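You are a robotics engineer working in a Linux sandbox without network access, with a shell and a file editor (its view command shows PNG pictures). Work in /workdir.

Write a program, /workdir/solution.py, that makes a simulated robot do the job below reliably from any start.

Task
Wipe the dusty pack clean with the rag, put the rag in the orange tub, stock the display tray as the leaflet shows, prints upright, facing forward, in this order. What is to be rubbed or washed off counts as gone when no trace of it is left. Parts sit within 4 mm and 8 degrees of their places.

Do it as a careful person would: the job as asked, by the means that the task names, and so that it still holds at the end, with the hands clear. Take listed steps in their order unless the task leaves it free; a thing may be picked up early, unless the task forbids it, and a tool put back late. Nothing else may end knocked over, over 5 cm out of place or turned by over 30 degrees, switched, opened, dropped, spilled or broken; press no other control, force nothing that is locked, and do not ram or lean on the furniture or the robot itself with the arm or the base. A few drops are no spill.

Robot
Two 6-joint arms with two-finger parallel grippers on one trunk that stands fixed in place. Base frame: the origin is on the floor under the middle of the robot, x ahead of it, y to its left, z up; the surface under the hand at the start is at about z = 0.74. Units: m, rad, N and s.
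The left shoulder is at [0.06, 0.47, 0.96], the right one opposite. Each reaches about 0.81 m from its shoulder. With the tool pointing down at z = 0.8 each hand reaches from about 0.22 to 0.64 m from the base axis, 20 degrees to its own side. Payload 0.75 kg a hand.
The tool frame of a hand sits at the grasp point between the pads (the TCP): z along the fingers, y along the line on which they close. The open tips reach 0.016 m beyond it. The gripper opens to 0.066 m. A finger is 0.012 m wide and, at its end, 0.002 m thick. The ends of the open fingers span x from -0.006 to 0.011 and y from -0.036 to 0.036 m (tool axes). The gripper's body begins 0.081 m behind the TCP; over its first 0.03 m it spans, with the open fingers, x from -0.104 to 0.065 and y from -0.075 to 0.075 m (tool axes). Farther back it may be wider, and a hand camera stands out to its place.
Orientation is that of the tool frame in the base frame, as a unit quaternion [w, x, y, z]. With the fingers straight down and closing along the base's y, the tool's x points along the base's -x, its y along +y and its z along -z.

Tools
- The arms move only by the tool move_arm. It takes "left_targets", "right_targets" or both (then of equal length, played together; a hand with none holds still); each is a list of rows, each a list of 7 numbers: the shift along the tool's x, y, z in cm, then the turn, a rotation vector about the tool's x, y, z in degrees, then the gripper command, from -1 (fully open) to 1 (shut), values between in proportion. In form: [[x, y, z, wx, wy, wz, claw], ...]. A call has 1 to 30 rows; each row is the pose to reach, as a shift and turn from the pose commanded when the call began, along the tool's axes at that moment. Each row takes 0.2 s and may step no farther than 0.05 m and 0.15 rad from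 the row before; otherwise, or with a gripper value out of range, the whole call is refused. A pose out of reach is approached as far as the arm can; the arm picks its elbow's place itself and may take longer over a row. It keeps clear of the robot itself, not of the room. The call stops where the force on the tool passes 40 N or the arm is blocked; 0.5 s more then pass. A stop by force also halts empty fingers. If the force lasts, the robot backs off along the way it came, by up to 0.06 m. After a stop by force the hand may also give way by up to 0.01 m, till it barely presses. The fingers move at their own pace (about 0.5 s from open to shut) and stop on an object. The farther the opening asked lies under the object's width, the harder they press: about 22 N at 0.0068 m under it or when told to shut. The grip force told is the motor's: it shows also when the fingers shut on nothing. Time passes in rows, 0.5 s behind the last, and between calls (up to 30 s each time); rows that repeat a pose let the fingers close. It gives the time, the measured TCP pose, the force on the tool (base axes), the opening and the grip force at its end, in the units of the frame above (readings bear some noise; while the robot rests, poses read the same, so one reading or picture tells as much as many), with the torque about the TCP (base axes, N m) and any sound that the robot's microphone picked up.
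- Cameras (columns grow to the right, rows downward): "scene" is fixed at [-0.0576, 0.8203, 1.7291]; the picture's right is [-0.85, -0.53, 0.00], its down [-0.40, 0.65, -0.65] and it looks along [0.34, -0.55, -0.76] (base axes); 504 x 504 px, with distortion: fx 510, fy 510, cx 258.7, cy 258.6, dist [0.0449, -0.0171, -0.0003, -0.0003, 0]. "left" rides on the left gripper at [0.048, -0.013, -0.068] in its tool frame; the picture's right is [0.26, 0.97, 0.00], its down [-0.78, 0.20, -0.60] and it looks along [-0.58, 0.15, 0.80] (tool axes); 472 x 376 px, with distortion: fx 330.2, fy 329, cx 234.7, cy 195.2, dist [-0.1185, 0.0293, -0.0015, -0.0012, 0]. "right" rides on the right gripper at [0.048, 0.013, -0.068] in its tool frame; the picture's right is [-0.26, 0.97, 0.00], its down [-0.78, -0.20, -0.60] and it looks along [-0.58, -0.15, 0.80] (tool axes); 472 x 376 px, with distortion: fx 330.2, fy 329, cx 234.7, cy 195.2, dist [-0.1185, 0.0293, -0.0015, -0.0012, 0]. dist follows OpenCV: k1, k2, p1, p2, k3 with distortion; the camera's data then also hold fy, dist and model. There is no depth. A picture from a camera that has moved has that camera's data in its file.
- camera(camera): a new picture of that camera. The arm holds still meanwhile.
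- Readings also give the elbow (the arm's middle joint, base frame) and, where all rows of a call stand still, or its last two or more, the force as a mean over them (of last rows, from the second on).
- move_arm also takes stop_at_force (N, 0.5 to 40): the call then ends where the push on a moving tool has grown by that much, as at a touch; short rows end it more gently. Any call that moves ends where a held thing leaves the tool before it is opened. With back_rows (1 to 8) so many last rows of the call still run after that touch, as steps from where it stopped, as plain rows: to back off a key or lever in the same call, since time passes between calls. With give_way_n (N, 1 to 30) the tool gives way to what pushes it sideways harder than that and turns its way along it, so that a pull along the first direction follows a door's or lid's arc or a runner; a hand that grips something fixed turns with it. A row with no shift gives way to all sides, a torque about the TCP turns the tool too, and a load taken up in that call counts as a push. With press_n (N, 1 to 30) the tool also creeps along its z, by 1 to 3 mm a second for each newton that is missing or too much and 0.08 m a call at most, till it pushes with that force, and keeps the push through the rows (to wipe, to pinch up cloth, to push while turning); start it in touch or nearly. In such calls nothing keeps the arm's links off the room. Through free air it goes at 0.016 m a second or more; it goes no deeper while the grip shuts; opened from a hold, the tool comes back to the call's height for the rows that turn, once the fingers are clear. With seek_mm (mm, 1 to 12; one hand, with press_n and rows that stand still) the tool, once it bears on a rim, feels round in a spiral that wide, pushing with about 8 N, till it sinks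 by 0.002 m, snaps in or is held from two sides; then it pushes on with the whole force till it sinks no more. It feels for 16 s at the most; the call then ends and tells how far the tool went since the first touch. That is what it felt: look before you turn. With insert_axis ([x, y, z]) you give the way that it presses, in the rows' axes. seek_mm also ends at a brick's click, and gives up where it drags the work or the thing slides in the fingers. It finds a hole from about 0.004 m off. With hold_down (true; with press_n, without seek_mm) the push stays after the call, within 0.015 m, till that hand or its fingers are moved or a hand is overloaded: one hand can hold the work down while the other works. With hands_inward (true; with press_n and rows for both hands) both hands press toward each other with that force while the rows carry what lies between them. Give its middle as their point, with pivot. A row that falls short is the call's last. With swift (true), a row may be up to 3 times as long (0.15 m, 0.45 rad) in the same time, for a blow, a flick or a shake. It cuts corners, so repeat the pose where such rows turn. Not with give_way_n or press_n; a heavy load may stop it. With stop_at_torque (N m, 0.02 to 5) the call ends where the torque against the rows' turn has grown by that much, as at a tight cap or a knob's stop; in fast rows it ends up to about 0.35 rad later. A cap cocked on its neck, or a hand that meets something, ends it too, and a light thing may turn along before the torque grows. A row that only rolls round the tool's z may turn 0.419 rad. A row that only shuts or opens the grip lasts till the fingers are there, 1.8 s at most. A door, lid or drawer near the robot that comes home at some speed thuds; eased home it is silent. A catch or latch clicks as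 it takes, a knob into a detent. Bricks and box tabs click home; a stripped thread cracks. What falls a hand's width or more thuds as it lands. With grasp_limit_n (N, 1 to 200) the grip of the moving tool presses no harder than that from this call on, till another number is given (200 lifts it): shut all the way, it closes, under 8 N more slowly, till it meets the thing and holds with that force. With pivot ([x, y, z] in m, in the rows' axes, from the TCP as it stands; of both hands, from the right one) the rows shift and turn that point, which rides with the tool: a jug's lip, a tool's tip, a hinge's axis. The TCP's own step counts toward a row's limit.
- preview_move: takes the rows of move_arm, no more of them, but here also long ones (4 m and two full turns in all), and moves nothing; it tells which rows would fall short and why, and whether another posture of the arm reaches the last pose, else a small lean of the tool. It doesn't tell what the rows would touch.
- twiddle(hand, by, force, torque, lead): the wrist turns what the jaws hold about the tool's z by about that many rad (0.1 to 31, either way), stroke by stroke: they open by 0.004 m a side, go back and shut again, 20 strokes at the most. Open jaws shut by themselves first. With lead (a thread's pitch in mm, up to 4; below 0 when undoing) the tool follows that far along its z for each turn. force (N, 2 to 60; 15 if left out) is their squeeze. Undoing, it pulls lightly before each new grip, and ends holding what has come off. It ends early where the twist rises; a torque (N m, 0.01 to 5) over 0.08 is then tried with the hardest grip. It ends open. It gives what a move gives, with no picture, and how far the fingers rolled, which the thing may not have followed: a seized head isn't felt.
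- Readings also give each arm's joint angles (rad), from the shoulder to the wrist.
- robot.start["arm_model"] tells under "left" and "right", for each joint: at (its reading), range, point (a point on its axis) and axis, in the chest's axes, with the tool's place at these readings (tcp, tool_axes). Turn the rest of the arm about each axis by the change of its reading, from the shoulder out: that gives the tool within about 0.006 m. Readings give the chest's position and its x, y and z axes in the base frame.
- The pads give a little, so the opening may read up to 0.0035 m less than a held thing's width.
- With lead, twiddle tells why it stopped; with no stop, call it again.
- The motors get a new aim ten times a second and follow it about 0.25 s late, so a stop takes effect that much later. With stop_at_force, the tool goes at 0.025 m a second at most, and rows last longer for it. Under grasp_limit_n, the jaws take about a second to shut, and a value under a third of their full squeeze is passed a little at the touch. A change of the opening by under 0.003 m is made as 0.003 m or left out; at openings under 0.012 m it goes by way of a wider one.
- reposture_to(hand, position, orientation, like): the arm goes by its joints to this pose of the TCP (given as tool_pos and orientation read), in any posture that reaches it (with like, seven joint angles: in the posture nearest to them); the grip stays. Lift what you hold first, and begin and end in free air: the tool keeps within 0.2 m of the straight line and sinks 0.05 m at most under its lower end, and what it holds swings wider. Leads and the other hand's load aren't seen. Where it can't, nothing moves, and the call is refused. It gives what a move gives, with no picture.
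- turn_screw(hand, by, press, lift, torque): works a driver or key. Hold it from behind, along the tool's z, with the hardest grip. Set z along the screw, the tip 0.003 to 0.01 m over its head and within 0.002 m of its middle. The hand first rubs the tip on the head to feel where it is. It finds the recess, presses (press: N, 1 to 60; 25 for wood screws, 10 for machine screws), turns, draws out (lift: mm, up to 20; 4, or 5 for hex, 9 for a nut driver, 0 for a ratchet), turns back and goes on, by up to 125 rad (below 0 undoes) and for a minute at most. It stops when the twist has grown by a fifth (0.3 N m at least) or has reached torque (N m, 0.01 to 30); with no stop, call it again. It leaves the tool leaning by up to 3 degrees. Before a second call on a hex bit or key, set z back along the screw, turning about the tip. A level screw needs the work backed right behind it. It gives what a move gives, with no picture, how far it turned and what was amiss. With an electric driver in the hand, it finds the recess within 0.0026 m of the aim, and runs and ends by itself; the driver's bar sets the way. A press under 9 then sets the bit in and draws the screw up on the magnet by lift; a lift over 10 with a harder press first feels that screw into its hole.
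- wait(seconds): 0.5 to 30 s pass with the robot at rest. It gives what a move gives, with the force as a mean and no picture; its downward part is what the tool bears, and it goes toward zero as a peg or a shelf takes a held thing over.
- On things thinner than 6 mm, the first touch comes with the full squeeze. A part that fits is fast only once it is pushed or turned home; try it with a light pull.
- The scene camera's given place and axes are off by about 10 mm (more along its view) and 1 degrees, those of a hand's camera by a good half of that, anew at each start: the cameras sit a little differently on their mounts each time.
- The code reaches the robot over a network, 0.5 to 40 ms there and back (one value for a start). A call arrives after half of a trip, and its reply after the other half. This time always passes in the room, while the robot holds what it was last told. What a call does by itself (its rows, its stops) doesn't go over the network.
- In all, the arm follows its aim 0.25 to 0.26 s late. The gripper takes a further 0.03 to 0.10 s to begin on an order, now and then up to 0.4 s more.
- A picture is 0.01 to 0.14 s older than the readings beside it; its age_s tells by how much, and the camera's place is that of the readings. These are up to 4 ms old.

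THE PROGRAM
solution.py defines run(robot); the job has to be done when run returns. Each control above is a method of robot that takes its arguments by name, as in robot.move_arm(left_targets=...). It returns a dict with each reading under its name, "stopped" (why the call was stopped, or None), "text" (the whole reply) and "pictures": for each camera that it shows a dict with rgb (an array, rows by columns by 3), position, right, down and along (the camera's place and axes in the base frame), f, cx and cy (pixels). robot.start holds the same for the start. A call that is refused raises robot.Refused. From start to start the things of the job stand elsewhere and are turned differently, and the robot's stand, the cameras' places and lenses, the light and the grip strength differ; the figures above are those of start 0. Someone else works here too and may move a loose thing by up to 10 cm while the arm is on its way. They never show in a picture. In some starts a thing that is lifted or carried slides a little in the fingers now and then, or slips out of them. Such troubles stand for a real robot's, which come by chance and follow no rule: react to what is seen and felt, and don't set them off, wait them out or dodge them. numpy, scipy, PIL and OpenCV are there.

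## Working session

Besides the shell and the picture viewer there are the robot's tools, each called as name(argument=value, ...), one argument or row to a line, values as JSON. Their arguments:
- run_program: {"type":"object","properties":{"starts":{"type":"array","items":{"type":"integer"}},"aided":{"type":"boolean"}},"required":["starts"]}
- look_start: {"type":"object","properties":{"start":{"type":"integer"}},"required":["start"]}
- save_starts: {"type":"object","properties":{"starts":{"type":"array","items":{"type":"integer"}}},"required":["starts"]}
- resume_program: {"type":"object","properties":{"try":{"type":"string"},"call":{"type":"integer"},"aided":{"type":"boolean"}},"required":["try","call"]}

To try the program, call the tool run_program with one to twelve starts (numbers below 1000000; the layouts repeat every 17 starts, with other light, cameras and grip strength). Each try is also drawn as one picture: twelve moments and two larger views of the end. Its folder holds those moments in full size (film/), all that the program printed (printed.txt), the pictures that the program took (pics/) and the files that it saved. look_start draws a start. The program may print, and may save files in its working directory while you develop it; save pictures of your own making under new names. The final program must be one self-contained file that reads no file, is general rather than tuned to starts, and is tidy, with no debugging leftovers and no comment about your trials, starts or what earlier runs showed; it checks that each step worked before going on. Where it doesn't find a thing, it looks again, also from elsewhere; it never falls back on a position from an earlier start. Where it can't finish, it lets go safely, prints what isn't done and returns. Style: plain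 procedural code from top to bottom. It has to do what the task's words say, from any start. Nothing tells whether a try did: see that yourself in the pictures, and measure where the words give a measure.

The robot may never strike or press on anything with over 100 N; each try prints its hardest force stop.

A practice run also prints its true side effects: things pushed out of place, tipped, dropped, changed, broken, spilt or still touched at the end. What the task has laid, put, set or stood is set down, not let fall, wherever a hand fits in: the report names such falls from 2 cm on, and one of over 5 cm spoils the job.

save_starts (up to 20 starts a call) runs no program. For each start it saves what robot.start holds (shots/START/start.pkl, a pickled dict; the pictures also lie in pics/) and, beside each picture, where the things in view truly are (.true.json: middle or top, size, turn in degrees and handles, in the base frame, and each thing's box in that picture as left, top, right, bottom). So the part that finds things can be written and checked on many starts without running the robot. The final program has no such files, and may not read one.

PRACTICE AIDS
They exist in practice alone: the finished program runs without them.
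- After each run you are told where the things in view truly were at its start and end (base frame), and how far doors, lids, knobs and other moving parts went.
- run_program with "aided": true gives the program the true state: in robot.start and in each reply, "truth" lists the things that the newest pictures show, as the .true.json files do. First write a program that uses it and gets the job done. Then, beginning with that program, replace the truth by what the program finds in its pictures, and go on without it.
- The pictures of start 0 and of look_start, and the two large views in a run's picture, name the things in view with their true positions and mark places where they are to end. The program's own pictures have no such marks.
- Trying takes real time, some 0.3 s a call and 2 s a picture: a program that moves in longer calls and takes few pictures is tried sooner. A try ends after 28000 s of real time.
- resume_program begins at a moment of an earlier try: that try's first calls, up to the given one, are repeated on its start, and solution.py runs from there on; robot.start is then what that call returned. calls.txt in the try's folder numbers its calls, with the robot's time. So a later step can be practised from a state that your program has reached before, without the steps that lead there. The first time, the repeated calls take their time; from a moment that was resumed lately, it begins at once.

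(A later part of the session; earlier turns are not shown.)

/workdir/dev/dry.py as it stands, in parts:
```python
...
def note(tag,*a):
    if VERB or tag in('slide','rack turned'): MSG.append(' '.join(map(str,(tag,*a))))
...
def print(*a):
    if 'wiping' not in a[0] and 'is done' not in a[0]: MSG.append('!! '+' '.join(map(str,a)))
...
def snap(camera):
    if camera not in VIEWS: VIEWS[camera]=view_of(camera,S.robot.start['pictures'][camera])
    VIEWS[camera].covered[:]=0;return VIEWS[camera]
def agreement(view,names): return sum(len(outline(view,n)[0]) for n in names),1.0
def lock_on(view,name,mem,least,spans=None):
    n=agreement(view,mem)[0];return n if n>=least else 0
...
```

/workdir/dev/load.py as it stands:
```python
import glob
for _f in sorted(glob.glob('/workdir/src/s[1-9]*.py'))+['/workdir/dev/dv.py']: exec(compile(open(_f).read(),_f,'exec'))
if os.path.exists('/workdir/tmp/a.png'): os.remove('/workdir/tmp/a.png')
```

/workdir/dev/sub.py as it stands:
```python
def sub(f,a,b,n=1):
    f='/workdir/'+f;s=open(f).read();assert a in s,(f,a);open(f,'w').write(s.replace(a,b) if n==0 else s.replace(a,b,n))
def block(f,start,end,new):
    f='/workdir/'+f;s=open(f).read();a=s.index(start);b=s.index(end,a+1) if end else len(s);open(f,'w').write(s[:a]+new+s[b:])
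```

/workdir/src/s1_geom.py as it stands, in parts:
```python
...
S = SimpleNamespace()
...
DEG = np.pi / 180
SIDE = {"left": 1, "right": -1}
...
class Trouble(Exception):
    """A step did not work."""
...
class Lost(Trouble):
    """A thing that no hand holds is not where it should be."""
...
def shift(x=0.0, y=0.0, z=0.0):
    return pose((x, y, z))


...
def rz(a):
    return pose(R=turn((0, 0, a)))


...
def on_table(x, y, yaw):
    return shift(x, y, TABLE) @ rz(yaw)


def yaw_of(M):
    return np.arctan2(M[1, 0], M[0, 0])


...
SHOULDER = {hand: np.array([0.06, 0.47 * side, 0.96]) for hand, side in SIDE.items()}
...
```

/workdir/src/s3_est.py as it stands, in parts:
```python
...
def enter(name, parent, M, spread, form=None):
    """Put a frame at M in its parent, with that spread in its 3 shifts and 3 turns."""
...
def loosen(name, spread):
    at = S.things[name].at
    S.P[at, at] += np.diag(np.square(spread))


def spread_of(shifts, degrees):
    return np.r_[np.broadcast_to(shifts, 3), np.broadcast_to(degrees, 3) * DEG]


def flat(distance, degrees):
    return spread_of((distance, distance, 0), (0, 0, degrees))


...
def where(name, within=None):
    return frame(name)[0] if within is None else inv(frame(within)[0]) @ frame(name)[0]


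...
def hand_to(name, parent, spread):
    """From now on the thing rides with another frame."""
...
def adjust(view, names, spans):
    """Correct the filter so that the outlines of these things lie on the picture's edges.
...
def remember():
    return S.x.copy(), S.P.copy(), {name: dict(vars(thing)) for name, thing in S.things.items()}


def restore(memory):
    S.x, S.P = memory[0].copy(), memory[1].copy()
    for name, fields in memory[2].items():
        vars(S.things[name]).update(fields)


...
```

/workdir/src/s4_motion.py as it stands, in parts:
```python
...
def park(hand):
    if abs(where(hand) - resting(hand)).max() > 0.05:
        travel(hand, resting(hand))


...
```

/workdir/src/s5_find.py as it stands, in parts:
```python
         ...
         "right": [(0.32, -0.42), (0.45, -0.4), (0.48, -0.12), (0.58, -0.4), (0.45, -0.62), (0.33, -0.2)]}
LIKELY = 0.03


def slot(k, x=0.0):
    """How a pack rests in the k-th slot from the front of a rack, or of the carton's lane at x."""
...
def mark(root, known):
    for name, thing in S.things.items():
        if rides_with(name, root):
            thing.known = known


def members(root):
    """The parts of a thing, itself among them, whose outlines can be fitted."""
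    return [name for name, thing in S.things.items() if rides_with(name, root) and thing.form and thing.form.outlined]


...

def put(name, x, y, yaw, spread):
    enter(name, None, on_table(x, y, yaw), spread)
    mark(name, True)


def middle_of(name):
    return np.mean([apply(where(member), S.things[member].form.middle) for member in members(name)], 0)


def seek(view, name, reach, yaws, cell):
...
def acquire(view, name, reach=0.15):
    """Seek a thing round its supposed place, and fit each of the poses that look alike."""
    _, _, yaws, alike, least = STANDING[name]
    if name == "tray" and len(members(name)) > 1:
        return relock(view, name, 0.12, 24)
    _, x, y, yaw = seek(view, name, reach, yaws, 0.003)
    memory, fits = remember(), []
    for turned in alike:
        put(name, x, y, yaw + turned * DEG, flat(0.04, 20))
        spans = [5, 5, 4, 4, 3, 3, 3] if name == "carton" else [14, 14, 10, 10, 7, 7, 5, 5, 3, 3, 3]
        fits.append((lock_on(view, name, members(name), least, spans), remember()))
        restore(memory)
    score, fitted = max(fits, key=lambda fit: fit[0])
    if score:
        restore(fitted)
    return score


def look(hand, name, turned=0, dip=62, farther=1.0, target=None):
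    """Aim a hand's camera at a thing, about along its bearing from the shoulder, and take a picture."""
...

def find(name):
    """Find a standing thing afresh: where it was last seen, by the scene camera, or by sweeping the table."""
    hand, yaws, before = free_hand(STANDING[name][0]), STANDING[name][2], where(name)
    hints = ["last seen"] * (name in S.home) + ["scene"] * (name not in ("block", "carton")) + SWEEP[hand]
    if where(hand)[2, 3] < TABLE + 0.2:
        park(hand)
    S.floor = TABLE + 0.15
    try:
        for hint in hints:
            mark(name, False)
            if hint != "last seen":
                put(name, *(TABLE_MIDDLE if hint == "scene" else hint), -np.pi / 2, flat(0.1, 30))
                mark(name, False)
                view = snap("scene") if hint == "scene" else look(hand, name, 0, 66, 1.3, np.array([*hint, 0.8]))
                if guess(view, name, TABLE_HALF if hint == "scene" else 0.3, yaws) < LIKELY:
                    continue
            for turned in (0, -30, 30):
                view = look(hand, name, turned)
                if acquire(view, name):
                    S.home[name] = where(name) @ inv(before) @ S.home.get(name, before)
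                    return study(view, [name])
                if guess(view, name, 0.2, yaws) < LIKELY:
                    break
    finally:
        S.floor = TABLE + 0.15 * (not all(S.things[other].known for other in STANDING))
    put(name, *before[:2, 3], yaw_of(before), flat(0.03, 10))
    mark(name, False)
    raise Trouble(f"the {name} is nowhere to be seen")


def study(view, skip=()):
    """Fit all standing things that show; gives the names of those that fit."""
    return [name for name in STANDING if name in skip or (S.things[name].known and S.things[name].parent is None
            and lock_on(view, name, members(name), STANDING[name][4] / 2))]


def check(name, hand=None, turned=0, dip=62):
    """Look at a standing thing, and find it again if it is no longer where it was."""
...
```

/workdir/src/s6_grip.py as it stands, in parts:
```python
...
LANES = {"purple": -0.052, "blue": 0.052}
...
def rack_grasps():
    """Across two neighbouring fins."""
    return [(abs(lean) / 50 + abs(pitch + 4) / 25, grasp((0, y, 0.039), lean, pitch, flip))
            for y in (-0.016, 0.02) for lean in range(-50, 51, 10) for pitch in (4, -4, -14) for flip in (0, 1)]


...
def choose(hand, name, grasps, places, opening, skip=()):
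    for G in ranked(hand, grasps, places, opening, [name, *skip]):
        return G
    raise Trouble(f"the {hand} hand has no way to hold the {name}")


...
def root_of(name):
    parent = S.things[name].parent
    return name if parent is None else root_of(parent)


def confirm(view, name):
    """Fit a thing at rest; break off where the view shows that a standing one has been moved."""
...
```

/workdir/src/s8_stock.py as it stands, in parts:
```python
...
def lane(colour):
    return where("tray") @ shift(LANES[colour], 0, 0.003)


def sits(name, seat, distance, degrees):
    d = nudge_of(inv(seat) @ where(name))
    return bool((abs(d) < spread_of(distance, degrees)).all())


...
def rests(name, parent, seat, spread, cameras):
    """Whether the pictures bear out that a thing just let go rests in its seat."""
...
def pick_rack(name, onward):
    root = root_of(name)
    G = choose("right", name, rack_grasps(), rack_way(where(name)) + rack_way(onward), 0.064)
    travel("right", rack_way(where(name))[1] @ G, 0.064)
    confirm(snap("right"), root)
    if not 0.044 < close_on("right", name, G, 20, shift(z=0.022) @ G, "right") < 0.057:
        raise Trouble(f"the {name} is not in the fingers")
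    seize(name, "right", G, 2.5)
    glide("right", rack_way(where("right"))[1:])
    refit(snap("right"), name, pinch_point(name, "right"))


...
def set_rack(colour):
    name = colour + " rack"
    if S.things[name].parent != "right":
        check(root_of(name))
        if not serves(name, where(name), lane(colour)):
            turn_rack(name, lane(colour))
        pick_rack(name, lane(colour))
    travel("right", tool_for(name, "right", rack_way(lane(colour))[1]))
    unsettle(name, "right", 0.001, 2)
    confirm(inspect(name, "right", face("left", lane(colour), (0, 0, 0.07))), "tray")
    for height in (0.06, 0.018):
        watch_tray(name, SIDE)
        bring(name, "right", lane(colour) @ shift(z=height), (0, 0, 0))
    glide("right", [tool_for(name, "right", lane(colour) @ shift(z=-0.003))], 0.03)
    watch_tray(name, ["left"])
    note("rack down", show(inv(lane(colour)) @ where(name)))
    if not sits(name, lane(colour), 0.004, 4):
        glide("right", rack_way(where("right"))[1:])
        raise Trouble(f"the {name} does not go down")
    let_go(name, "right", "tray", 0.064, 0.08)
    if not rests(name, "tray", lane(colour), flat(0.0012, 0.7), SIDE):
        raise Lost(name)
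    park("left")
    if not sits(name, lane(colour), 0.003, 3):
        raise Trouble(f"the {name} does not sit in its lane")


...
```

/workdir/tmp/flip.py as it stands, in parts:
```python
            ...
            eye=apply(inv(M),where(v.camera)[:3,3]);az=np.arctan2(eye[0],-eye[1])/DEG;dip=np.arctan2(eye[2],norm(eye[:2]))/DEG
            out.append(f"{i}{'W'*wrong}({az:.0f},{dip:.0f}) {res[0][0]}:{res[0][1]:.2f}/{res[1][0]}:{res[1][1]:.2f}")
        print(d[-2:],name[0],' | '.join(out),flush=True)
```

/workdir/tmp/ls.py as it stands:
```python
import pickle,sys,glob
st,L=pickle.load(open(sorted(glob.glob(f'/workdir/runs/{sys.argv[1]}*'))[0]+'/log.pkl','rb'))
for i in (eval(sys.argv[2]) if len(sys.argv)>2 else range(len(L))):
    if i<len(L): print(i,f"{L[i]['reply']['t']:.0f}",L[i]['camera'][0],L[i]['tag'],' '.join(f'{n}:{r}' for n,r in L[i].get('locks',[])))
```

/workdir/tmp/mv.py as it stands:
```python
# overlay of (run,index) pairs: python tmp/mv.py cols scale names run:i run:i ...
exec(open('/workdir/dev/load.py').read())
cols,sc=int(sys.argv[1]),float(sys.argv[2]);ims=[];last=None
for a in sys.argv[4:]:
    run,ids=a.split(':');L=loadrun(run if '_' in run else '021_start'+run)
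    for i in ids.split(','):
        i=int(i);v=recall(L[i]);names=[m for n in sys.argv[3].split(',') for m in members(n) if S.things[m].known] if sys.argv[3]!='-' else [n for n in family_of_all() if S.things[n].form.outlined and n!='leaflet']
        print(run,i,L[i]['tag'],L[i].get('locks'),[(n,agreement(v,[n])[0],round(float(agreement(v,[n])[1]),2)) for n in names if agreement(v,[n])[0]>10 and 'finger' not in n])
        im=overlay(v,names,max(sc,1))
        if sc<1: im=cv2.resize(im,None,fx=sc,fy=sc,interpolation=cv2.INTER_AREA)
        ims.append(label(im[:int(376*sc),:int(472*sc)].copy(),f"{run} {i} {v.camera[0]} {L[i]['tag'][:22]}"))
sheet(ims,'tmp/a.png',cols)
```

```bash
cd /workdir && sed -i "s/'W'\*wrong/'W'*int(wrong)/" tmp/flip.py && python tmp/flip.py
```

```text
34 b 6(31,67) 190:0.92/205:0.76 | 7(65,55) 217:1.00/220:0.74 | 11(36,49) 233:1.00/215:0.79 | 12(32,44) 229:1.00/213:0.79 | 13(48,39) 132:0.98/144:0.74 | 14(33,44) 228:1.00/213:0.78
34 p 9(49,63) 205:1.00/207:0.74 | 10(82,55) 223:1.00/225:0.80 | 11(44,51) 153:1.00/131:0.64 | 13(53,46) 56:1.00/65:0.78 | 14(38,44) 84:1.00/69:0.22 | 29(52,65) 206:1.00/213:0.75
38 b 6W(108,60) 208:1.00/208:0.76 | 7(134,69) 207:0.73/204:0.46 | 10(151,43) 124:1.00/142:0.53 | 11(105,45) 230:1.00/223:0.79 | 12(101,42) 234:0.98/230:0.76 | 13(115,37) 128:0.99/118:0.86 | 14(101,41) 236:0.98/230:0.77 | 28(140,46) 46:1.00/55:1.00
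38 p 9W(9,63) 160:1.00/163:0.74 | 10(38,69) 205:0.95/210:0.56 | 11(2,48) 76:0.99/63:0.98 | 12(-5,43) 70:1.00/49:0.94 | 13(9,43) 58:1.00/44:0.77 | 28(7,65) 166:1.00/161:0.76 | 29(-92,81) 85:0.95/80:0.89
39 b 6(36,66) 197:1.00/212:0.79 | 7(63,55) 216:0.92/221:0.63 | 9(66,47) 56:1.00/55:1.00 | 10(71,37) 134:1.00/136:0.70 | 11(35,40) 230:1.00/216:0.81 | 12(32,41) 228:1.00/216:0.81 | 13(45,36) 138:1.00/145:0.77 | 26(-25,54) 41:0.73/33:0.79 | 29(-22,52) 72:0.92/66:0.89
39 p 9(111,66) 212:1.00/212:0.82 | 10(138,55) 218:1.00/215:0.73 | 11(107,44) 234:0.76/225:0.55 | 12(95,44) 112:1.00/112:0.84
41 b 6(14,73) 121:0.98/118:0.87 | 7(52,55) 204:1.00/214:0.77 | 9(93,66) 78:1.00/85:0.78 | 10(83,46) 60:1.00/67:0.82 | 11(23,47) 224:0.88/207:0.71 | 12(21,49) 223:0.87/209:0.50 | 13(38,43) 183:0.99/169:0.66 | 27(82,61) 70:1.00/75:0.79
41 p 9W(-5,71) 116:0.99/121:0.99 | 10W(41,56) 197:1.00/212:0.72 | 11W(6,41) 233:0.76/175:0.84 | 12W(-2,42) 148:0.95/131:0.75 | 27W(10,66) 140:0.98/163:0.72 | 28W(-89,70) 92:1.00/92:0.78 | 29W(-90,62) 54:1.00/53:0.70
42 b 6(15,72) 110:0.98/113:0.96 | 7W(44,70) 186:0.90/193:0.75 | 10W(66,49) 77:1.00/88:0.80 | 11W(11,47) 228:0.96/207:0.83 | 12W(12,42) 223:0.87/207:0.71 | 13W(24,36) 191:0.99/192:0.86 | 14W(11,42) 223:0.89/207:0.65 | 28W(95,35) 130:0.97/131:0.85 | 29W(95,27) 128:0.99/122:0.75
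42 p 9(-55,70) 160:0.86/168:0.65 | 10(-19,69) 164:0.99/164:0.78 | 11(-54,45) 168:1.00/175:0.82 | 12(-56,40) 124:1.00/135:0.85 | 13(-42,39) 55:1.00/44:1.00 | 14(-56,40) 240:1.00/230:0.73 | 27(-49,64) 187:1.00/183:0.78 | 28(68,68) 84:0.99/83:0.78 | 29(68,60) 55:1.00/56:0.70
43 b 6W(-166,64) 160:0.99/156:0.65 | 7(-139,69) 205:0.97/201:0.76 | 9(-122,57) 47:1.00/48:1.00 | 10(-110,52) 109:1.00/103:0.78 | 11(-169,52) 214:0.97/229:0.90 | 12(-169,44) 211:0.97/226:0.91 | 13(-154,39) 149:0.99/147:0.80 | 28(-124,57) 51:1.00/51:1.00
43 p 9(-157,66) 148:0.99/143:0.80 | 10(-129,69) 199:1.00/197:0.81 | 11(-167,50) 138:0.91/163:0.92 | 12(-165,41) 80:0.97/84:0.94 | 13(-150,39) 60:1.00/49:0.82 | 28(-159,65) 163:0.99/148:0.78 | 29(67,76) 100:0.97/102:0.82
45 b 6(29,65) 186:0.95/197:0.80 | 7(63,69) 197:0.99/198:0.81 | 9(61,49) 123:0.99/134:0.79 | 10(78,47) 205:0.98/213:0.76 | 11(35,38) 226:1.00/214:0.81 | 12(30,39) 225:1.00/213:0.83 | 13(44,34) 188:0.99/179:0.74 | 26(-18,52) 82:0.98/90:0.96 | 27(-12,40) 97:0.98/96:0.99 | 28(-13,33) 80:1.00/77:0.99
45 p 9(-63,64) 196:0.99/213:0.74 | 10(-27,69) 210:0.98/207:0.81 | 11(-58,41) 245:0.73/229:0.59 | 12(-72,42) 119:0.98/118:0.64
47 b 6(31,68) 191:0.91/203:0.77 | 7(55,69) 196:0.98/204:0.78 | 9(76,55) 47:1.00/47:1.00 | 10(85,50) 94:1.00/103:0.77 | 11(27,45) 227:1.00/208:0.84 | 12(26,44) 228:1.00/209:0.84 | 13(40,38) 184:0.91/171:0.60 | 26(72,55) 50:1.00/52:1.00 | 27(113,43) 163:1.00/158:0.68 | 28(113,35) 110:0.96/110:0.72 | 29(71,55) 49:1.00/50:1.00
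47 p 9(153,67) 188:0.99/177:0.89 | 10(-178,69) 177:0.99/160:0.80 | 11(149,43) 212:0.83/230:0.67 | 12(144,41) 130:1.00/122:0.93 | 26(152,64) 212:0.86/201:0.79 | 27(-99,81) 95:0.98/91:0.89 | 28(-97,78) 68:0.10/65:0.11 | 29(148,51) 214:1.00/232:0.69
49 b 6(16,65) 160:0.99/164:0.77 | 7(41,55) 206:0.98/217:0.72 | 9(81,64) 80:0.97/84:0.83 | 10(78,50) 81:0.98/86:0.76 | 11(11,45) 226:0.97/206:0.85 | 12(17,45) 225:0.97/209:0.83 | 13(29,38) 192:0.98/180:0.78 | 26(-37,60) 103:0.52/109:0.59 | 29(-38,58) 103:1.00/99:0.86
49 p 9(177,65) 177:1.00/165:0.80 | 10(-158,55) 213:0.68/190:0.51 | 11(170,38) 206:0.84/220:0.90 | 12(170,37) 205:0.87/219:0.93 | 13(-178,34) 97:0.99/92:0.99
50 b 6(-0,68) 118:1.00/127:0.86 | 7(43,69) 191:0.99/197:0.82 | 9(49,50) 48:1.00/47:1.00 | 10(80,48) 185:0.98/190:0.79 | 11(16,41) 223:1.00/207:0.91 | 12(9,44) 227:0.98/209:0.82 | 13(24,37) 197:0.99/180:0.82 | 26(-41,57) 63:1.00/60:0.67 | 27(-44,54) 114:0.99/115:0.82 | 28(-47,48) 92:1.00/93:0.81 | 29(-38,54) 66:1.00/60:1.00
50 p 9(105,53) 214:1.00/213:0.78 | 10(142,69) 212:0.98/207:0.74 | 11(111,38) 234:1.00/231:0.78
```

```bash
cd /workdir && cat > tmp/ed1.py <<'E'
exec(open('/workdir/dev/sub.py').read())
block('src/s5_find.py','def put(name','def middle_of','''def put(name, x, y, yaw, spread):
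    """Stand a thing on the table, or a rack on the tray's floor."""
    M = on_table(x, y, yaw)
    in_tray = "rack" in name and (abs((inv(where("tray")) @ M)[:2, 3]) < 0.1).all()
    enter(name, None, M @ shift(z=TRAY_FLOOR * in_tray), spread)
    mark(name, True)


''')
sub('src/s5_find.py','LIKELY = 0.03\n','LIKELY = 0.03\nTRAY_FLOOR = 0.003\nREVERSED = shift(y=0.0082) @ rz(np.pi)\n')
sub('src/s8_stock.py','shift(LANES[colour], 0, 0.003)','shift(LANES[colour], 0, TRAY_FLOOR)')
sub('src/s5_find.py','def find(name):','''def tell_front(hand, name):
    """A rack looks much the same from behind: look at it from the side until the lean of its fins is plain."""
    off = np.arctan2(*(middle_of(name) - SHOULDER[hand])[1::-1]) - yaw_of(where(name))
    lead = 0
    for turned in sorted((0, 25, -25, 50, -50), key=lambda turned: abs(turned) / 90 - min(abs(np.cos(off + turned * DEG)), 0.8)):
        view = look(hand, name, turned, 55)
        memory, here, fits = remember(), where(name), []
        for M in (here, here @ REVERSED):
            put(name, *M[:2, 3], yaw_of(M), flat(0.004, 2))
            loosen(hand, spread_of(0.001, 0.2))
            adjust(view, [name], [10, 7, 7, 5, 5, 3, 3, 3])
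            count, share = agreement(view, [name])
            fits.append((share * min(count / 100, 1), share, remember()))
            restore(memory)
        lead += (fits[0][1] - fits[1][1]) * min(fits[0][0], fits[1][0])
        _, share, fitted = fits[int(lead < 0)]
        if share > 0.8:
            restore(fitted)
            lead = abs(lead)
        note("front", name, turned, f"{fits[0][1]:.2f} {fits[1][1]:.2f} {lead:.2f}")
        if lead > 0.12:
            return


def find(name):''')
sub('src/s5_find.py','''                    S.home[name] = where(name) @ inv(before) @ S.home.get(name, before)
                    return study(view, [name])
''','''                    study(view, [name])
                    if "rack" in name:
                        tell_front(hand, name)
                    S.home[name] = where(name) @ inv(before) @ S.home.get(name, before)
                    return
''')
sub('src/s5_find.py','''        fits.append((lock_on(view, name, members(name), least, spans), remember()))
''','''        fits.append((lock_on(view, name, members(name), least, spans) * agreement(view, members(name))[1] ** 2, remember()))
''')
sub('src/s8_stock.py','''    if not rests(name, "tray", lane(colour), flat(0.0012, 0.7), SIDE):
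        raise Lost(name)
    park("left")
    if not sits(name, lane(colour), 0.003, 3):
        raise Trouble(f"the {name} does not sit in its lane")
''','''    if not (rests(name, "tray", lane(colour), flat(0.0012, 0.7), SIDE) and sits(name, lane(colour), 0.003, 3)):
        raise Lost(name)
    park("left")
''')
sub('src/s8_stock.py','''    name = colour + " rack"
    if S.things[name].parent != "right":
        check(root_of(name))
''','''    name = colour + " rack"
    if S.things[name].parent != "right":
        check(name)
        if sits(name, lane(colour), 0.003, 3):
            return hand_to(name, "tray", np.zeros(6))
''')
sub('src/s8_stock.py','''    root = root_of(name)
    G = choose("right", name, rack_grasps()''','''    G = choose("right", name, rack_grasps()''')
sub('src/s8_stock.py','confirm(snap("right"), root)','confirm(snap("right"), name)')
E
python tmp/ed1.py; for s in 39 45 47; do grep -n -B3 -A14 '!!' runs/023_start$s/notes.txt | grep -v -E "final|is done|end cpu" | cut -d: -f2- | cut -c1-150 | sed 's/np.float64//; s/^[0-9]*-//' | head -42; echo; done
```

```text
[653s r760 n96 c335] taken over [  28.     0.    43.1    0.  -145.     0. ] | op 17.7 17.4
[673s r788 n100 c349] pack down [-0.1 -1.3  0.3 -0.3 -0.1  0.4] | op 65.7 17.7
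[676s r792 n101 c352] rests pack 5 [(81, (0.9506172839506173))] [-0.1 -1.4 -0.9  0.5 -0.4  0.1] | op 65.7 25.8
[698s r808 n102 c357] !! stock_pack: Moved: carton | op 27.0 65.7
[698s r808 n102 c357] forget carton [607.5 281.2 740.    0.    0.  -65.6] | op 27.0 65.7
[736s r837 n106 c372] pack gripped pack 6 [ -28.    -2.9   42.7 -157.9    6.6  -49.8] | op 19.8 65.7
[755s r859 n107 c377] shown pack 6 [-0.7 -0.7 -6.   3.9  1.1 -4. ] | op 18.0 65.7
[768s r873 n107 c382] taken over [ 22.3  -0.   47.1 171.7   0.  -54.1] | op 17.7 17.4
[791s r901 n111 c396] pack down [-0.5 -1.1  0.3 -0.   0.2  0.6] | op 65.7 17.7
[794s r905 n112 c399] rests pack 6 [(81, (0.9259259259259259))] [-0.2 -1.3 -0.9  0.5 -0.3  0.2] | op 65.7 25.8
[819s r924 n114 c411] pack gripped pack 3 [-24.8  -1.9  45.7   3.9 134.7   9.4] | op 18.6 65.7
[838s r945 n115 c416] shown pack 3 [-2.3 -0.3 -3.3  5.4  1.4 -0.6] | op 18.0 65.7
[852s r958 n115 c422] taken over [ 22.3  -0.   47.1 171.7   0.  -54.1] | op 17.7 17.7
[878s r987 n120 c440] pack down [-0.5 -0.8  0.8 -0.2 -0.1  0.5] | op 65.7 17.7
[881s r992 n121 c443] rests pack 3 [(80, (0.925))] [-0.3 -1.  -0.8  0.3 -0.3  0. ] | op 65.7 25.8
[901s r1008 n123 c452] slide carton 50.7 [-66.3 -50.9  54.1  -1.6 144.9  -5.1] [  2.1 -15.5   0.    0.    0.  -25.2] | op 50.7 25.8
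[916s r1022 n124 c458] slid [-0.3 -1.5  0.   0.   0.   0.7] | op 64.5 25.8
[942s r1040 n126 c470] pack gripped pack 0 [-28.   -0.   43.1 171.7   0.   54.1] | op 17.7 65.7
-
[979s r1080 n127 c482] taken over [ 22.3  -0.   47.1 171.7   0.  -54.1] | op 17.4 17.4
[1002s r1107 n131 c497] pack down [-0.1 -0.9 -0.3 -0.2 -0.2  0.5] | op 65.4 17.4
[1006s r1112 n132 c500] rests pack 0 [(81, (0.9135802469135802))] [-0.4 -1.2 -0.7  0.2 -0.2 -0.2] | op 65.4 26.4
[1024s r1127 n133 c509] !! plug_card: Dropped: right | op 65.4 0.0
[1024s r1127 n133 c509] forget sign [ 388.6 -414.8  796.5   -0.1   -0.4  -78.2] | op 65.4 0.0
[1040s r1148 n136 c519] likeliest sign 14.8 [ 400.  -511.1  754.7  -42.   -46.3  -76.1] | op 65.4 65.7
[1062s r1166 n138 c524] located sign [ 405.4 -503.5  746.5  -36.9  -45.3  -74.3] | op 65.4 65.7
[1077s r1177 n140 c532] picked up sign right [  4.5  -0.  148.4 179.3   0.  -15.7] 3.0 | op 65.4 1.8
[1093s r1196 n141 c536] shown sign [-40.   -1.2 -63.3  -0.   29.9   1.9] | op 65.4 1.8
[1106s r1211 n141 c542] taken over [-65.    0.  128.5   0.   90.    0. ] | op 1.8 1.8
[1124s r1233 n142 c548] shown sign [-63.1  -2.6 -40.4  -0.6  60.4  -0.6] | op 1.8 65.7
[1135s r1246 n142 c552] taken over [  32.2    0.   142.     0.  -140.     0. ] | op 1.8 1.8
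[1166s r1286 n145 c567] at mouth [-0.1 -0.5 22.1  0.2  0.1 -0. ] | op 65.7 1.8
[1167s r1288 n145 c568] tried [ 0.1 -0.2 13.7  0.1 -0.  -0.2] | op 65.7 1.8
[1169s r1292 n146 c570] card down [-0.3 -0.7  0.5 -0.2  0.2  0.1] [-1.1, 0.1, 5.0] | op 65.7 1.8
[1172s r1297 n147 c573] rests sign [(142, (0.9647887323943662))] [-0.1 -0.2  0.5  0.4  0.1 -0.1] | op 65.7 24.9
[1189s r1311 n149 c581] slide tray 9.6 [   0.8 -101.7   49.9 -165.7   -2.5   21.8] [-14.   29.9   0.   -0.    0.   31.3] | op 65.7 9.6
[1205s r1331 n150 c587] slid [ 6.3  1.3  0.   0.  -0.  -2.6] | op 65.7 65.7
-
[1293s r1423 n162 c643] tried [-0.6  0.  15.8  0.2  0.1  0. ] | op 65.7 1.8
[1295s r1426 n163 c645] card down [-0.4 -0.3  0.1 -0.1  0.1  0.3] [-1.1, -1.2, 6.8] | op 65.7 1.8
[1298s r1430 n164 c648] rests blue ticket [(72, (1.0))] [-0.3 -0.1 -0.2 -0.8  0.1  0.1] | op 65.7 24.9

[1076s r1192 n138 c570] at mouth [ 0.5  0.6 21.  -0.1 -0.1 -0.2] | op 65.7 1.8
[1077s r1194 n138 c571] tried [-0.2  1.1 20.8  0.3  0.8 -0.2] | op 65.7 1.8
[1078s r1198 n140 c574] card down [ 0.5  1.1 28.5  0.2  0.4 -0.3] [-1.8, -1.3, -1.4] | op 65.7 1.8
[1080s r1199 n140 c575] !! plug_card: Trouble: the sign does not go in | op 65.7 1.8
[1100s r1225 n143 c588] at mouth [-0.1 -0.3 22.4 -0.1  0.1  0.1] | op 65.7 1.8
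[1101s r1226 n143 c589] tried [ 0.  -0.3 15.2 -0.2 -0.   0. ] | op 65.7 1.8
[1102s r1230 n144 c591] card down [-0.4 -0.6  0.5 -0.2 -0.   0.2] [-0.4, -1.5, 3.9] | op 65.7 1.8
[1106s r1235 n145 c594] rests sign [(162, (0.9691358024691358))] [ 0.  -0.2  0.3 -1.  -0.2 -0.1] | op 65.7 24.8
[1125s r1252 n147 c604] slide tray 9.5 [   0.8 -101.7   49.9 -165.7   -2.5   21.8] [-19.9  55.8   0.   -0.    0.   29.3] | op 65.7 9.5
[1142s r1275 n148 c610] slid [ 2.2 -0.1  0.   0.  -0.  -1.7] | op 65.7 66.0
[1180s r1319 n153 c633] at mouth [ 0.  -0.4 22.3 -0.1 -0.2  0. ] | op 65.7 1.8
[1182s r1321 n153 c634] tried [ 0.4 -0.5 13.9 -0.   0.2 -0. ] | op 65.7 1.8
[1183s r1324 n154 c636] card down [-0.6 -0.3 -0.  -0.4  0.3  0. ] [-0.2, -1.8, 3.8] | op 65.7 1.8
[1186s r1329 n155 c639] rests purple ticket [(72, (1.0))] [-0.3  0.1 -0.5 -0.5 -0.1 -0.3] | op 65.7 24.8
[1232s r1374 n160 c665] at mouth [-1.2  0.9 23.   0.1  0.3 -0.1] | op 65.7 1.8
[1233s r1375 n160 c666] tried [ 0.9 -0.6 12.1 -0.2 -0.2 -0.1] | op 65.7 1.8
[1235s r1378 n161 c668] card down [ 0.3  0.2 -0.3 -0.1 -0.  -0.2] [-1.4, -1.3, 6.8] | op 65.7 1.8
[1238s r1383 n162 c671] rests blue ticket [(72, (1.0))] [ 0.3 -0.  -0.3 -0.7  0.1  0.1] | op 65.7 24.8

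 -2.0, '1': 2.0, '2': 2.0, '3': -1.98, '4': 1.83, '5': -2.0, '6': -2.0, '7': 2.0} | op 66.0 66.0
[93s r99 n29 c58] !! set_rack: Moved: purple rack | op 66.0 66.0
[93s r99 n29 c58] forget purple rack [ 606.7 -475.2  740.     0.     0.   117.5] | op 66.0 66.0
[143s r154 n40 c91] rack down [-1.1 -1.1  0.7  0.4  0.2 -0.2] | op 66.0 50.2
[146s r158 n42 c95] rests purple rack [(85, (0.9882352941176471)), (120, np.float64(1.0))] [-0.9 -1.4  0.   0.  -0.   0.1] | op 66.0 64.0
[185s r198 n52 c126] rack down [-0.3  1.3  1.6  1.8  0.9 -0.2] | op 66.0 50.2
[189s r203 n54 c130] rests blue rack [(86, (0.8372093023255814)), (88, np.float64(0.8977272727272727))] [-0. -1.  0. -0. -0. -0.] | op 66.
[214s r229 n56 c140] pack gripped pack 4 [-28.   -0.   43.1 171.7   0.   54.1] | op 18.2 64.4
[231s r253 n57 c145] shown pack 4 [ 1.  -0.4 -2.1  1.2  0.4  0.5] | op 18.2 64.4
[243s r268 n57 c150] taken over [  29.8    0.    40.8    0.  -135.     0. ] | op 18.2 18.2
[267s r301 n61 c166] pack down [-0.3 -0.3  0.3 -0.4  0.2  0.5] | op 66.0 18.2
[270s r304 n62 c169] rests pack 4 [(86, (0.9534883720930233))] [-0.8 -0.3 -0.1  0.4 -0.1 -0.2] | op 66.0 26.1
[297s r328 n64 c180] pack gripped pack 1 [-22.3  -2.1  47.    3.2 144.7  10.1] | op 18.2 66.0
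[317s r351 n65 c185] shown pack 1 [-2.6  1.2 -4.1  5.2  1.4 -0.6] | op 18.2 66.0
[330s r364 n65 c191] taken over [  28.     0.    43.1    0.  -145.     0. ] | op 17.5 17.5
[350s r385 n69 c206] pack down [ 0.7  0.4  0.6  0.1 -0.3  0.2] | op 66.0 17.5
-
[857s r977 n118 c445] shown pack 0 [ 0.1  0.1  7.6  1.8 -0.3  0.5] | op 17.8 66.0
[869s r989 n118 c450] taken over [  28.     0.    43.1    0.  -145.     0. ] | op 17.5 17.2
[893s r1016 n122 c465] pack down [-8.2 -0.3  7.9  0.4  1.   0.4] | op 66.0 18.2
[895s r1019 n122 c466] !! stock_pack: Trouble: pack 0 does not go down | op 66.0 17.8
[918s r1046 n126 c479] pack down [-0.2  0.1  0.2 -0.6 -0.1  0.3] | op 66.0 17.8
[921s r1050 n127 c482] rests pack 0 [(85, (0.9529411764705882))] [-0.5 -0.1 -0.2  0.4 -0.2 -0.1] | op 66.0 25.7
[965s r1096 n131 c506] at mouth [ 0.  -1.1 22.2 -0.2 -0.1 -0. ] | op 66.0 1.7
[966s r1098 n131 c507] tried [-0.7  0.1 14.8  0.2  0.1  0.1] | op 66.0 1.7
[968s r1101 n132 c509] card down [-0.1  0.8 -0.2  0.5 -0.1 -0.2] [-1.2, -1.3, 4.0] | op 66.0 1.7
[970s r1106 n133 c512] rests sign [(157, (0.9681528662420382))] [-0.2  0.1 -0.2  0.3 -0.1 -0.3] | op 66.0 24.8
[1014s r1152 n138 c539] at mouth [-0.7  0.  22.   0.2 -0.1  0.2] | op 66.0 1.7
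[1016s r1154 n138 c540] tried [-0.4  0.1 15.5  0.2 -0.2  0.2] | op 66.0 1.7
[1017s r1157 n139 c542] card down [-0.6  0.4 -0.2  0.5  0.1  0.3] [0.4, -1.7, 6.4] | op 66.0 1.7
[1020s r1162 n140 c545] rests purple ticket [(72, (1.0))] [-0.4  0.2 -0.2 -0.  -0.  -0.1] | op 66.0 24.8
[1066s r1208 n145 c571] at mouth [-1.8 -0.4 23.5 -0.2  0.2 -0.1] | op 66.0 1.7
[1067s r1210 n145 c572] tried [-1.3  0.1 15.4  0.   0.2  0.2] | op 66.0 1.7
[1069s r1214 n146 c574] card down [-0.1 -0.1 -0.2 -0.1  0.2  0.4] [-0.6, 0.0, 6.6] | op 66.0 1.7
[1072s r1218 n147 c577] rests blue ticket [(72, (1.0))] [ 0.  -0.1 -0.4 -0.5 -0.1  0.3] | op 66.0 24.8
```

```bash
cd /workdir && grep -B14 'does not go in' runs/023_start45/notes.txt | cut -c1-120; python tmp/ls.py 023_start39 "range(100,106)"; python tmp/ls.py 023_start47 "range(117,123)";  python tmp/ls.py 023_start45 "range(130,141)"; python tmp/mv.py 4 1 - 023_start39:101,102 023_start47:118,120,121,122 023_start45:132,134,135,137,139,142
```

```text
[977s r1073 n124 c488] taken over [ 24.8  -0.   45.8 166.3   0.  -68.9] | op 17.7 17.5
[1003s r1105 n129 c508] pack down [ 0.7 -0.8 -0.3 -0.3  0.  -0. ] | op 65.7 17.7
[1006s r1109 n130 c511] rests pack 0 [(81, np.float64(0.9135802469135802))] [ 0.7 -1.4 -0.8  0.4 -0.3 -0.1] | op 65.7 25
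[1046s r1151 n134 c534] at mouth [-1.5 -1.7 23.7 -0.1  0.1  0.3] | op 65.7 1.8
[1048s r1152 n134 c535] tried [-5.  -0.3 20.6  0.1  0.9 -0.1] | op 65.7 1.8
[1054s r1161 n135 c543] at mouth [ 0.6  1.1 23.3  0.1 -0.1 -0.1] | op 65.7 1.8
[1055s r1163 n135 c544] tried [-1.2  0.3 20.8  0.2  0.8  0.1] | op 65.7 1.8
[1062s r1171 n136 c552] at mouth [-0.3  1.3 22.5  0.1  0.1 -0.1] | op 65.7 1.8
[1063s r1173 n136 c553] tried [-0.6  1.4 20.6  0.2  0.7 -0.3] | op 65.7 1.8
[1069s r1181 n137 c561] at mouth [-1.   0.1 24.4  0.   0.2  0.1] | op 65.7 1.8
[1070s r1183 n137 c562] tried [ 0.4 -0.4 20.7  0.2  0.7 -0. ] | op 65.7 1.8
[1076s r1192 n138 c570] at mouth [ 0.5  0.6 21.  -0.1 -0.1 -0.2] | op 65.7 1.8
[1077s r1194 n138 c571] tried [-0.2  1.1 20.8  0.3  0.8 -0.2] | op 65.7 1.8
[1078s r1198 n140 c574] card down [ 0.5  1.1 28.5  0.2  0.4 -0.3] [-1.8, -1.3, -1.4] | op 65.7 1.8
[1080s r1199 n140 c575] !! plug_card: Trouble: the sign does not go in | op 65.7 1.8
100 676 l rests<insert_pack tray:227
101 698 r face<<genexpr> carton:0 carton:0 carton:0
102 712 l look<find carton:213 tray:0 block:0 tub:0
103 725 r face<<genexpr> carton:0 carton:0 carton:0
104 730 r face<<genexpr> carton:158
105 730 r close_on<pick_pack carton:141
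117 857 r face<inspect pack 0:118
118 884 l face<inspect pack 0:129 tray:432
119 884 r insert_pack<stock_pack tray:251
120 890 l watch_tray<insert_pack pack 0:0 tray:363
121 893 l watch_tray<insert_pack pack 0:0 tray:366
122 908 l face<inspect pack 0:0 pack 0:127 tray:433
130 1016 r look<check block:191 tray:0 tub:0 carton:0
131 1034 l face<inspect sign:137 tray:287
132 1034 r plug_card<attempt tray:0 tray:0 tray:0
133 1041 l face<inspect sign:157 tray:339
134 1049 l watch_tray<plug_card sign:156 tray:339
135 1056 l watch_tray<plug_card sign:159 tray:341
136 1064 l watch_tray<plug_card sign:160 tray:343
137 1071 l watch_tray<plug_card sign:160 tray:348
138 1078 l watch_tray<plug_card sign:159 tray:343
139 1078 l watch_tray<plug_card sign:159 tray:344
140 1090 l face<inspect sign:136 tray:290
023_start39 101 face<<genexpr> [('carton', 0), ('carton', 0), ('carton', 0)] [('tray', 11, 1.0), ('tub', 118, 0.45), ('pack 0', 85, 0.21), ('pack 3', 30, 0.2), ('pack 6', 85, 0.24)]
023_start39 102 look<find [('carton', 213), ('tray', 0), ('block', 0), ('tub', 0)] [('tray', 18, 1.0), ('pack 0', 91, 0.84), ('pack 3', 83, 0.83), ('pack 6', 83, 0.82)]
023_start47 118 face<inspect [('pack 0', 129), ('tray', 432)] [('tray', 84, 0.94), ('blue rack', 35, 0.89), ('pack 0', 135, 0.96), ('pack 1', 52, 0.9), ('pack 2', 55, 0.98), ('pack 3', 84, 0.76), ('pack 4', 53, 0.96), ('pack 5', 31, 0.68), ('pack 6', 37, 0.76), ('pack 7', 57, 0.96), ('purple ticket', 56, 0.89), ('blue ticket', 20, 0.45)]
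023_start47 120 watch_tray<insert_pack [('pack 0', 0), ('tray', 363)] [('tray', 41, 0.95), ('blue rack', 30, 0.7), ('pack 0', 133, 0.22), ('pack 1', 52, 0.9), ('pack 2', 55, 0.98), ('pack 3', 39, 0.79), ('pack 4', 53, 0.96), ('pack 5', 53, 0.85), ('pack 6', 21, 0.9), ('pack 7', 56, 0.95), ('purple ticket', 56, 1.0), ('blue ticket', 24, 0.58)]
023_start47 121 watch_tray<insert_pack [('pack 0', 0), ('tray', 366)] [('tray', 50, 0.92), ('blue rack', 25, 0.6), ('pack 0', 73, 0.27), ('pack 1', 52, 0.92), ('pack 2', 56, 1.0), ('pack 3', 44, 0.61), ('pack 4', 53, 0.98), ('pack 5', 53, 0.92), ('pack 6', 56, 0.82), ('pack 7', 56, 0.45), ('purple ticket', 56, 0.95), ('blue ticket', 24, 0.71)]
023_start47 122 face<inspect [('pack 0', 0), ('pack 0', 127), ('tray', 433)] [('tray', 67, 0.96), ('blue rack', 35, 0.74), ('pack 0', 138, 0.93), ('pack 1', 52, 0.94), ('pack 2', 55, 1.0), ('pack 3', 84, 0.77), ('pack 4', 53, 0.98), ('pack 5', 39, 0.87), ('pack 6', 39, 0.74), ('pack 7', 58, 0.97), ('purple ticket', 56, 0.91), ('blue ticket', 15, 0.47)]
023_start45 132 plug_card<attempt [('tray', 0), ('tray', 0), ('tray', 0)] [('tray', 108, 0.6), ('blue rack', 15, 0.33), ('purple rack', 57, 0.33), ('pack 0', 19, 0.21), ('pack 7', 54, 0.19), ('sign', 68, 0.15)]
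023_start45 134 watch_tray<plug_card [('sign', 156), ('tray', 339)] [('tray', 37, 0.97), ('pack 1', 56, 1.0), ('pack 2', 48, 1.0), ('pack 3', 48, 0.98), ('pack 4', 54, 1.0), ('pack 5', 51, 0.82), ('pack 6', 53, 0.96), ('sign', 163, 0.96)]
023_start45 135 watch_tray<plug_card [('sign', 159), ('tray', 341)] [('tray', 38, 0.95), ('pack 1', 56, 0.98), ('pack 2', 48, 0.98), ('pack 3', 48, 1.0), ('pack 4', 54, 0.98), ('pack 5', 54, 0.81), ('pack 6', 53, 0.96), ('sign', 160, 0.99)]
023_start45 137 watch_tray<plug_card [('sign', 160), ('tray', 348)] [('tray', 38, 0.97), ('pack 1', 55, 1.0), ('pack 2', 48, 0.96), ('pack 3', 48, 1.0), ('pack 4', 55, 1.0), ('pack 5', 57, 0.86), ('pack 6', 52, 0.96), ('sign', 161, 0.99)]
023_start45 139 watch_tray<plug_card [('sign', 159), ('tray', 344)] [('tray', 37, 1.0), ('pack 1', 53, 1.0), ('pack 2', 48, 0.98), ('pack 3', 48, 0.98), ('pack 4', 55, 0.98), ('pack 5', 57, 0.88), ('pack 6', 52, 0.96), ('sign', 160, 0.99)]
023_start45 142 face<inspect [('sign', 155), ('tray', 338)] [('tray', 36, 1.0), ('pack 1', 56, 0.98), ('pack 2', 48, 0.98), ('pack 3', 48, 1.0), ('pack 4', 54, 0.98), ('pack 5', 53, 0.83), ('pack 6', 53, 0.96), ('sign', 159, 0.97)]
```

View /workdir/tmp/a.png

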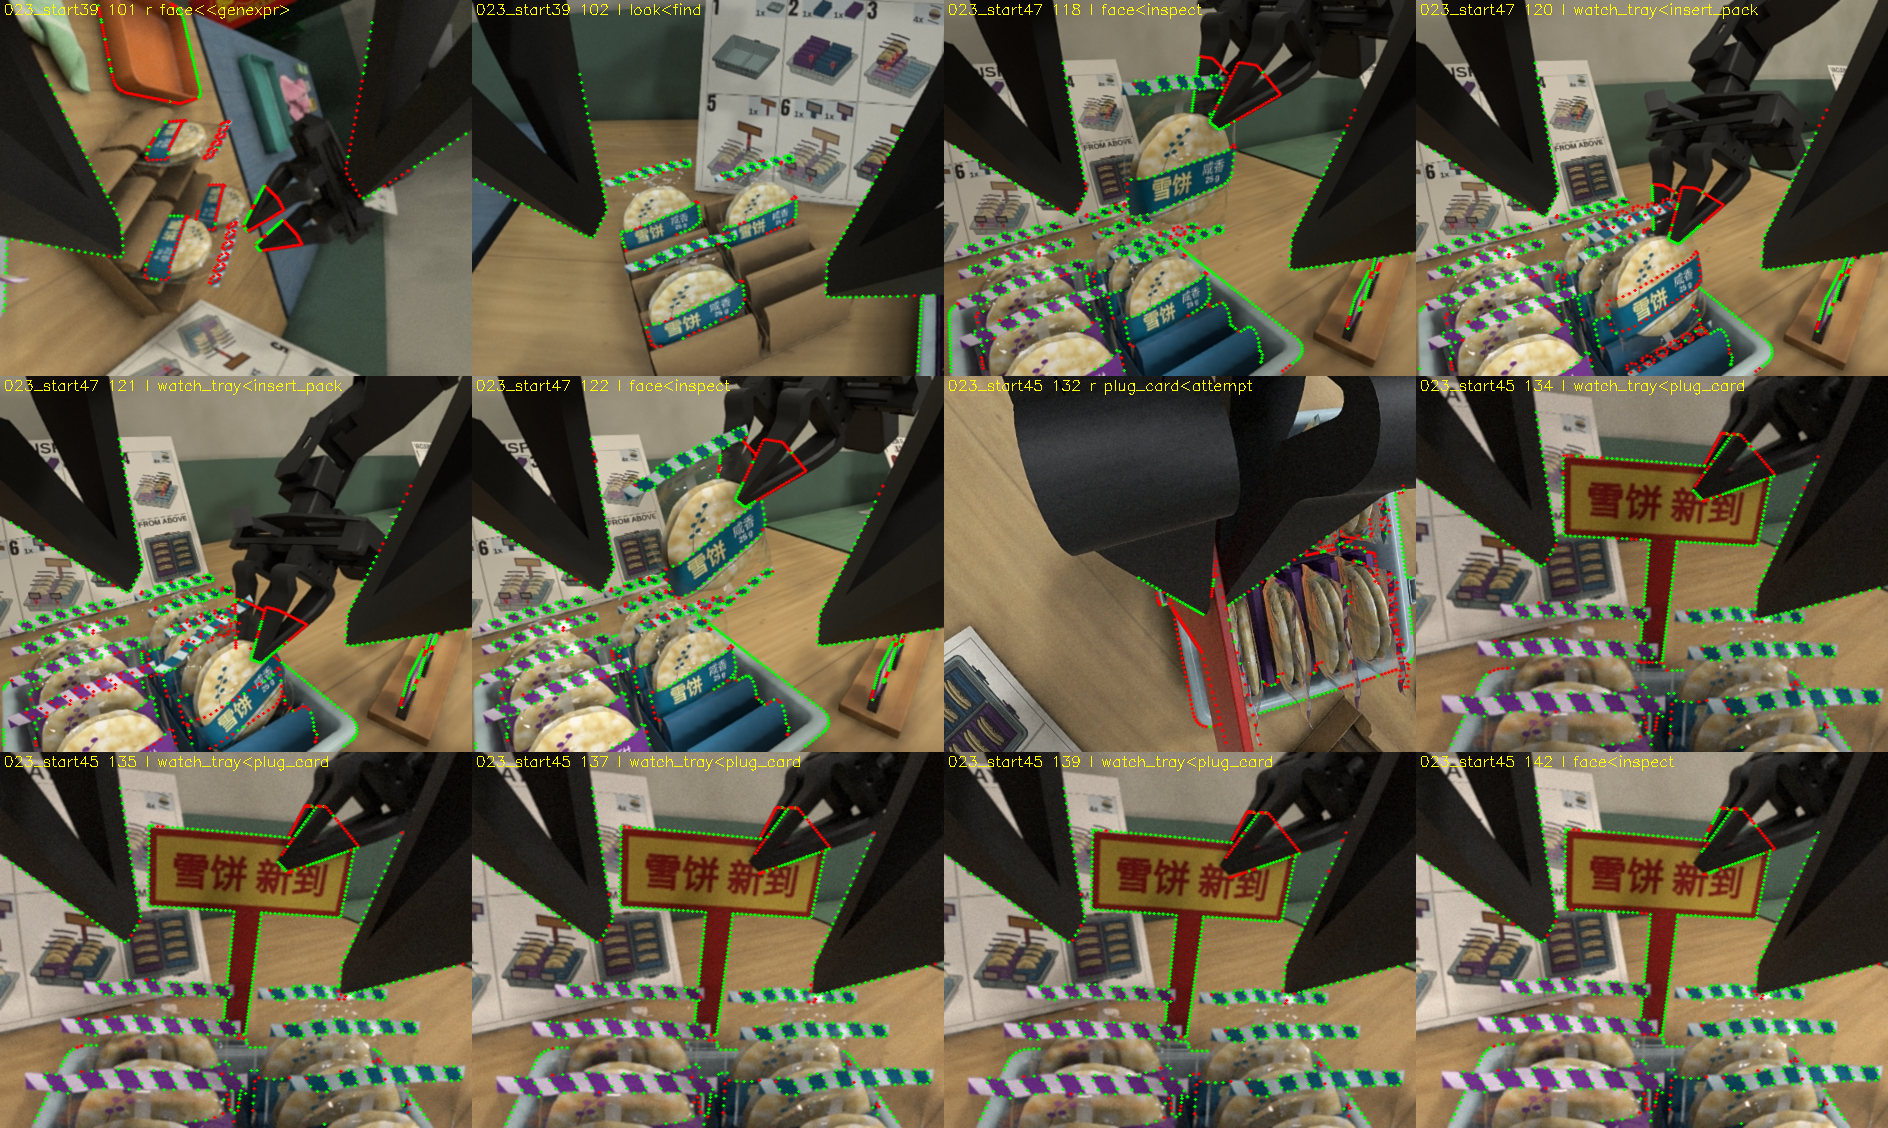

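```bash
cd /workdir && for d in runs/023_*; do echo -n "${d: -2}: "; grep -E "tried|rests (sign|purple t|blue t)" $d/notes.txt | awk '{ if ($5=="tried") printf "%s", "."; else printf " %s  ", $6}'; echo; done; grep -h "at mouth" -A1 runs/023_*/notes.txt | grep -v '^--' | paste - - | sed 's/\[[0-9]*s r[0-9]* n[0-9]* c[0-9]*\]//g; s/| op [0-9. ]*//g' | python -c "
import sys,re,numpy as np
R=np.array([[float(x) for x in re.findall(r'-?\d+\.\d*',l)] for l in sys.stdin])
ok=R[:,8]<17.2
print(len(R),ok.sum());print('ok tried xy',np.abs(R[ok][:,6:8]).max(0),R[ok][:,6:8].std(0));print('fail',R[~ok][:,[0,1,6,7,8]])"
```

```text
34: . sign  . purple  .. blue  
38: . sign  . purple  . blue  
39: . sign  . purple  . blue  
41: 
42: . sign  . purple  . blue  
43: . sign  . purple  ... blue  
45: ...... sign  . purple  . blue  
47: . sign  . purple  . blue  
49: . sign  . purple  .. blue  
50: .. sign  . purple  .. blue  
38 27
ok tried xy [1.9 2.2] [0.64280336 0.70098892]
fail [[ 1.2  0.  -0.2  3.4 20.3]
 [ 0.8 -0.6 -0.5 -3.2 20.1]
 [-0.4 -1.1 -0.5 -1.7 19.9]
 [-1.5 -1.7 -5.  -0.3 20.6]
 [ 0.6  1.1 -1.2  0.3 20.8]
 [-0.3  1.3 -0.6  1.4 20.6]
 [-1.   0.1  0.4 -0.4 20.7]
 [ 0.5  0.6 -0.2  1.1 20.8]
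 [ 0.3  0.8 -1.2  2.1 19.7]
 [ 0.6  1.8 -3.2  1.2 20.8]
 [ 0.9 -2.1 -1.9  3.3 20.3]]
```

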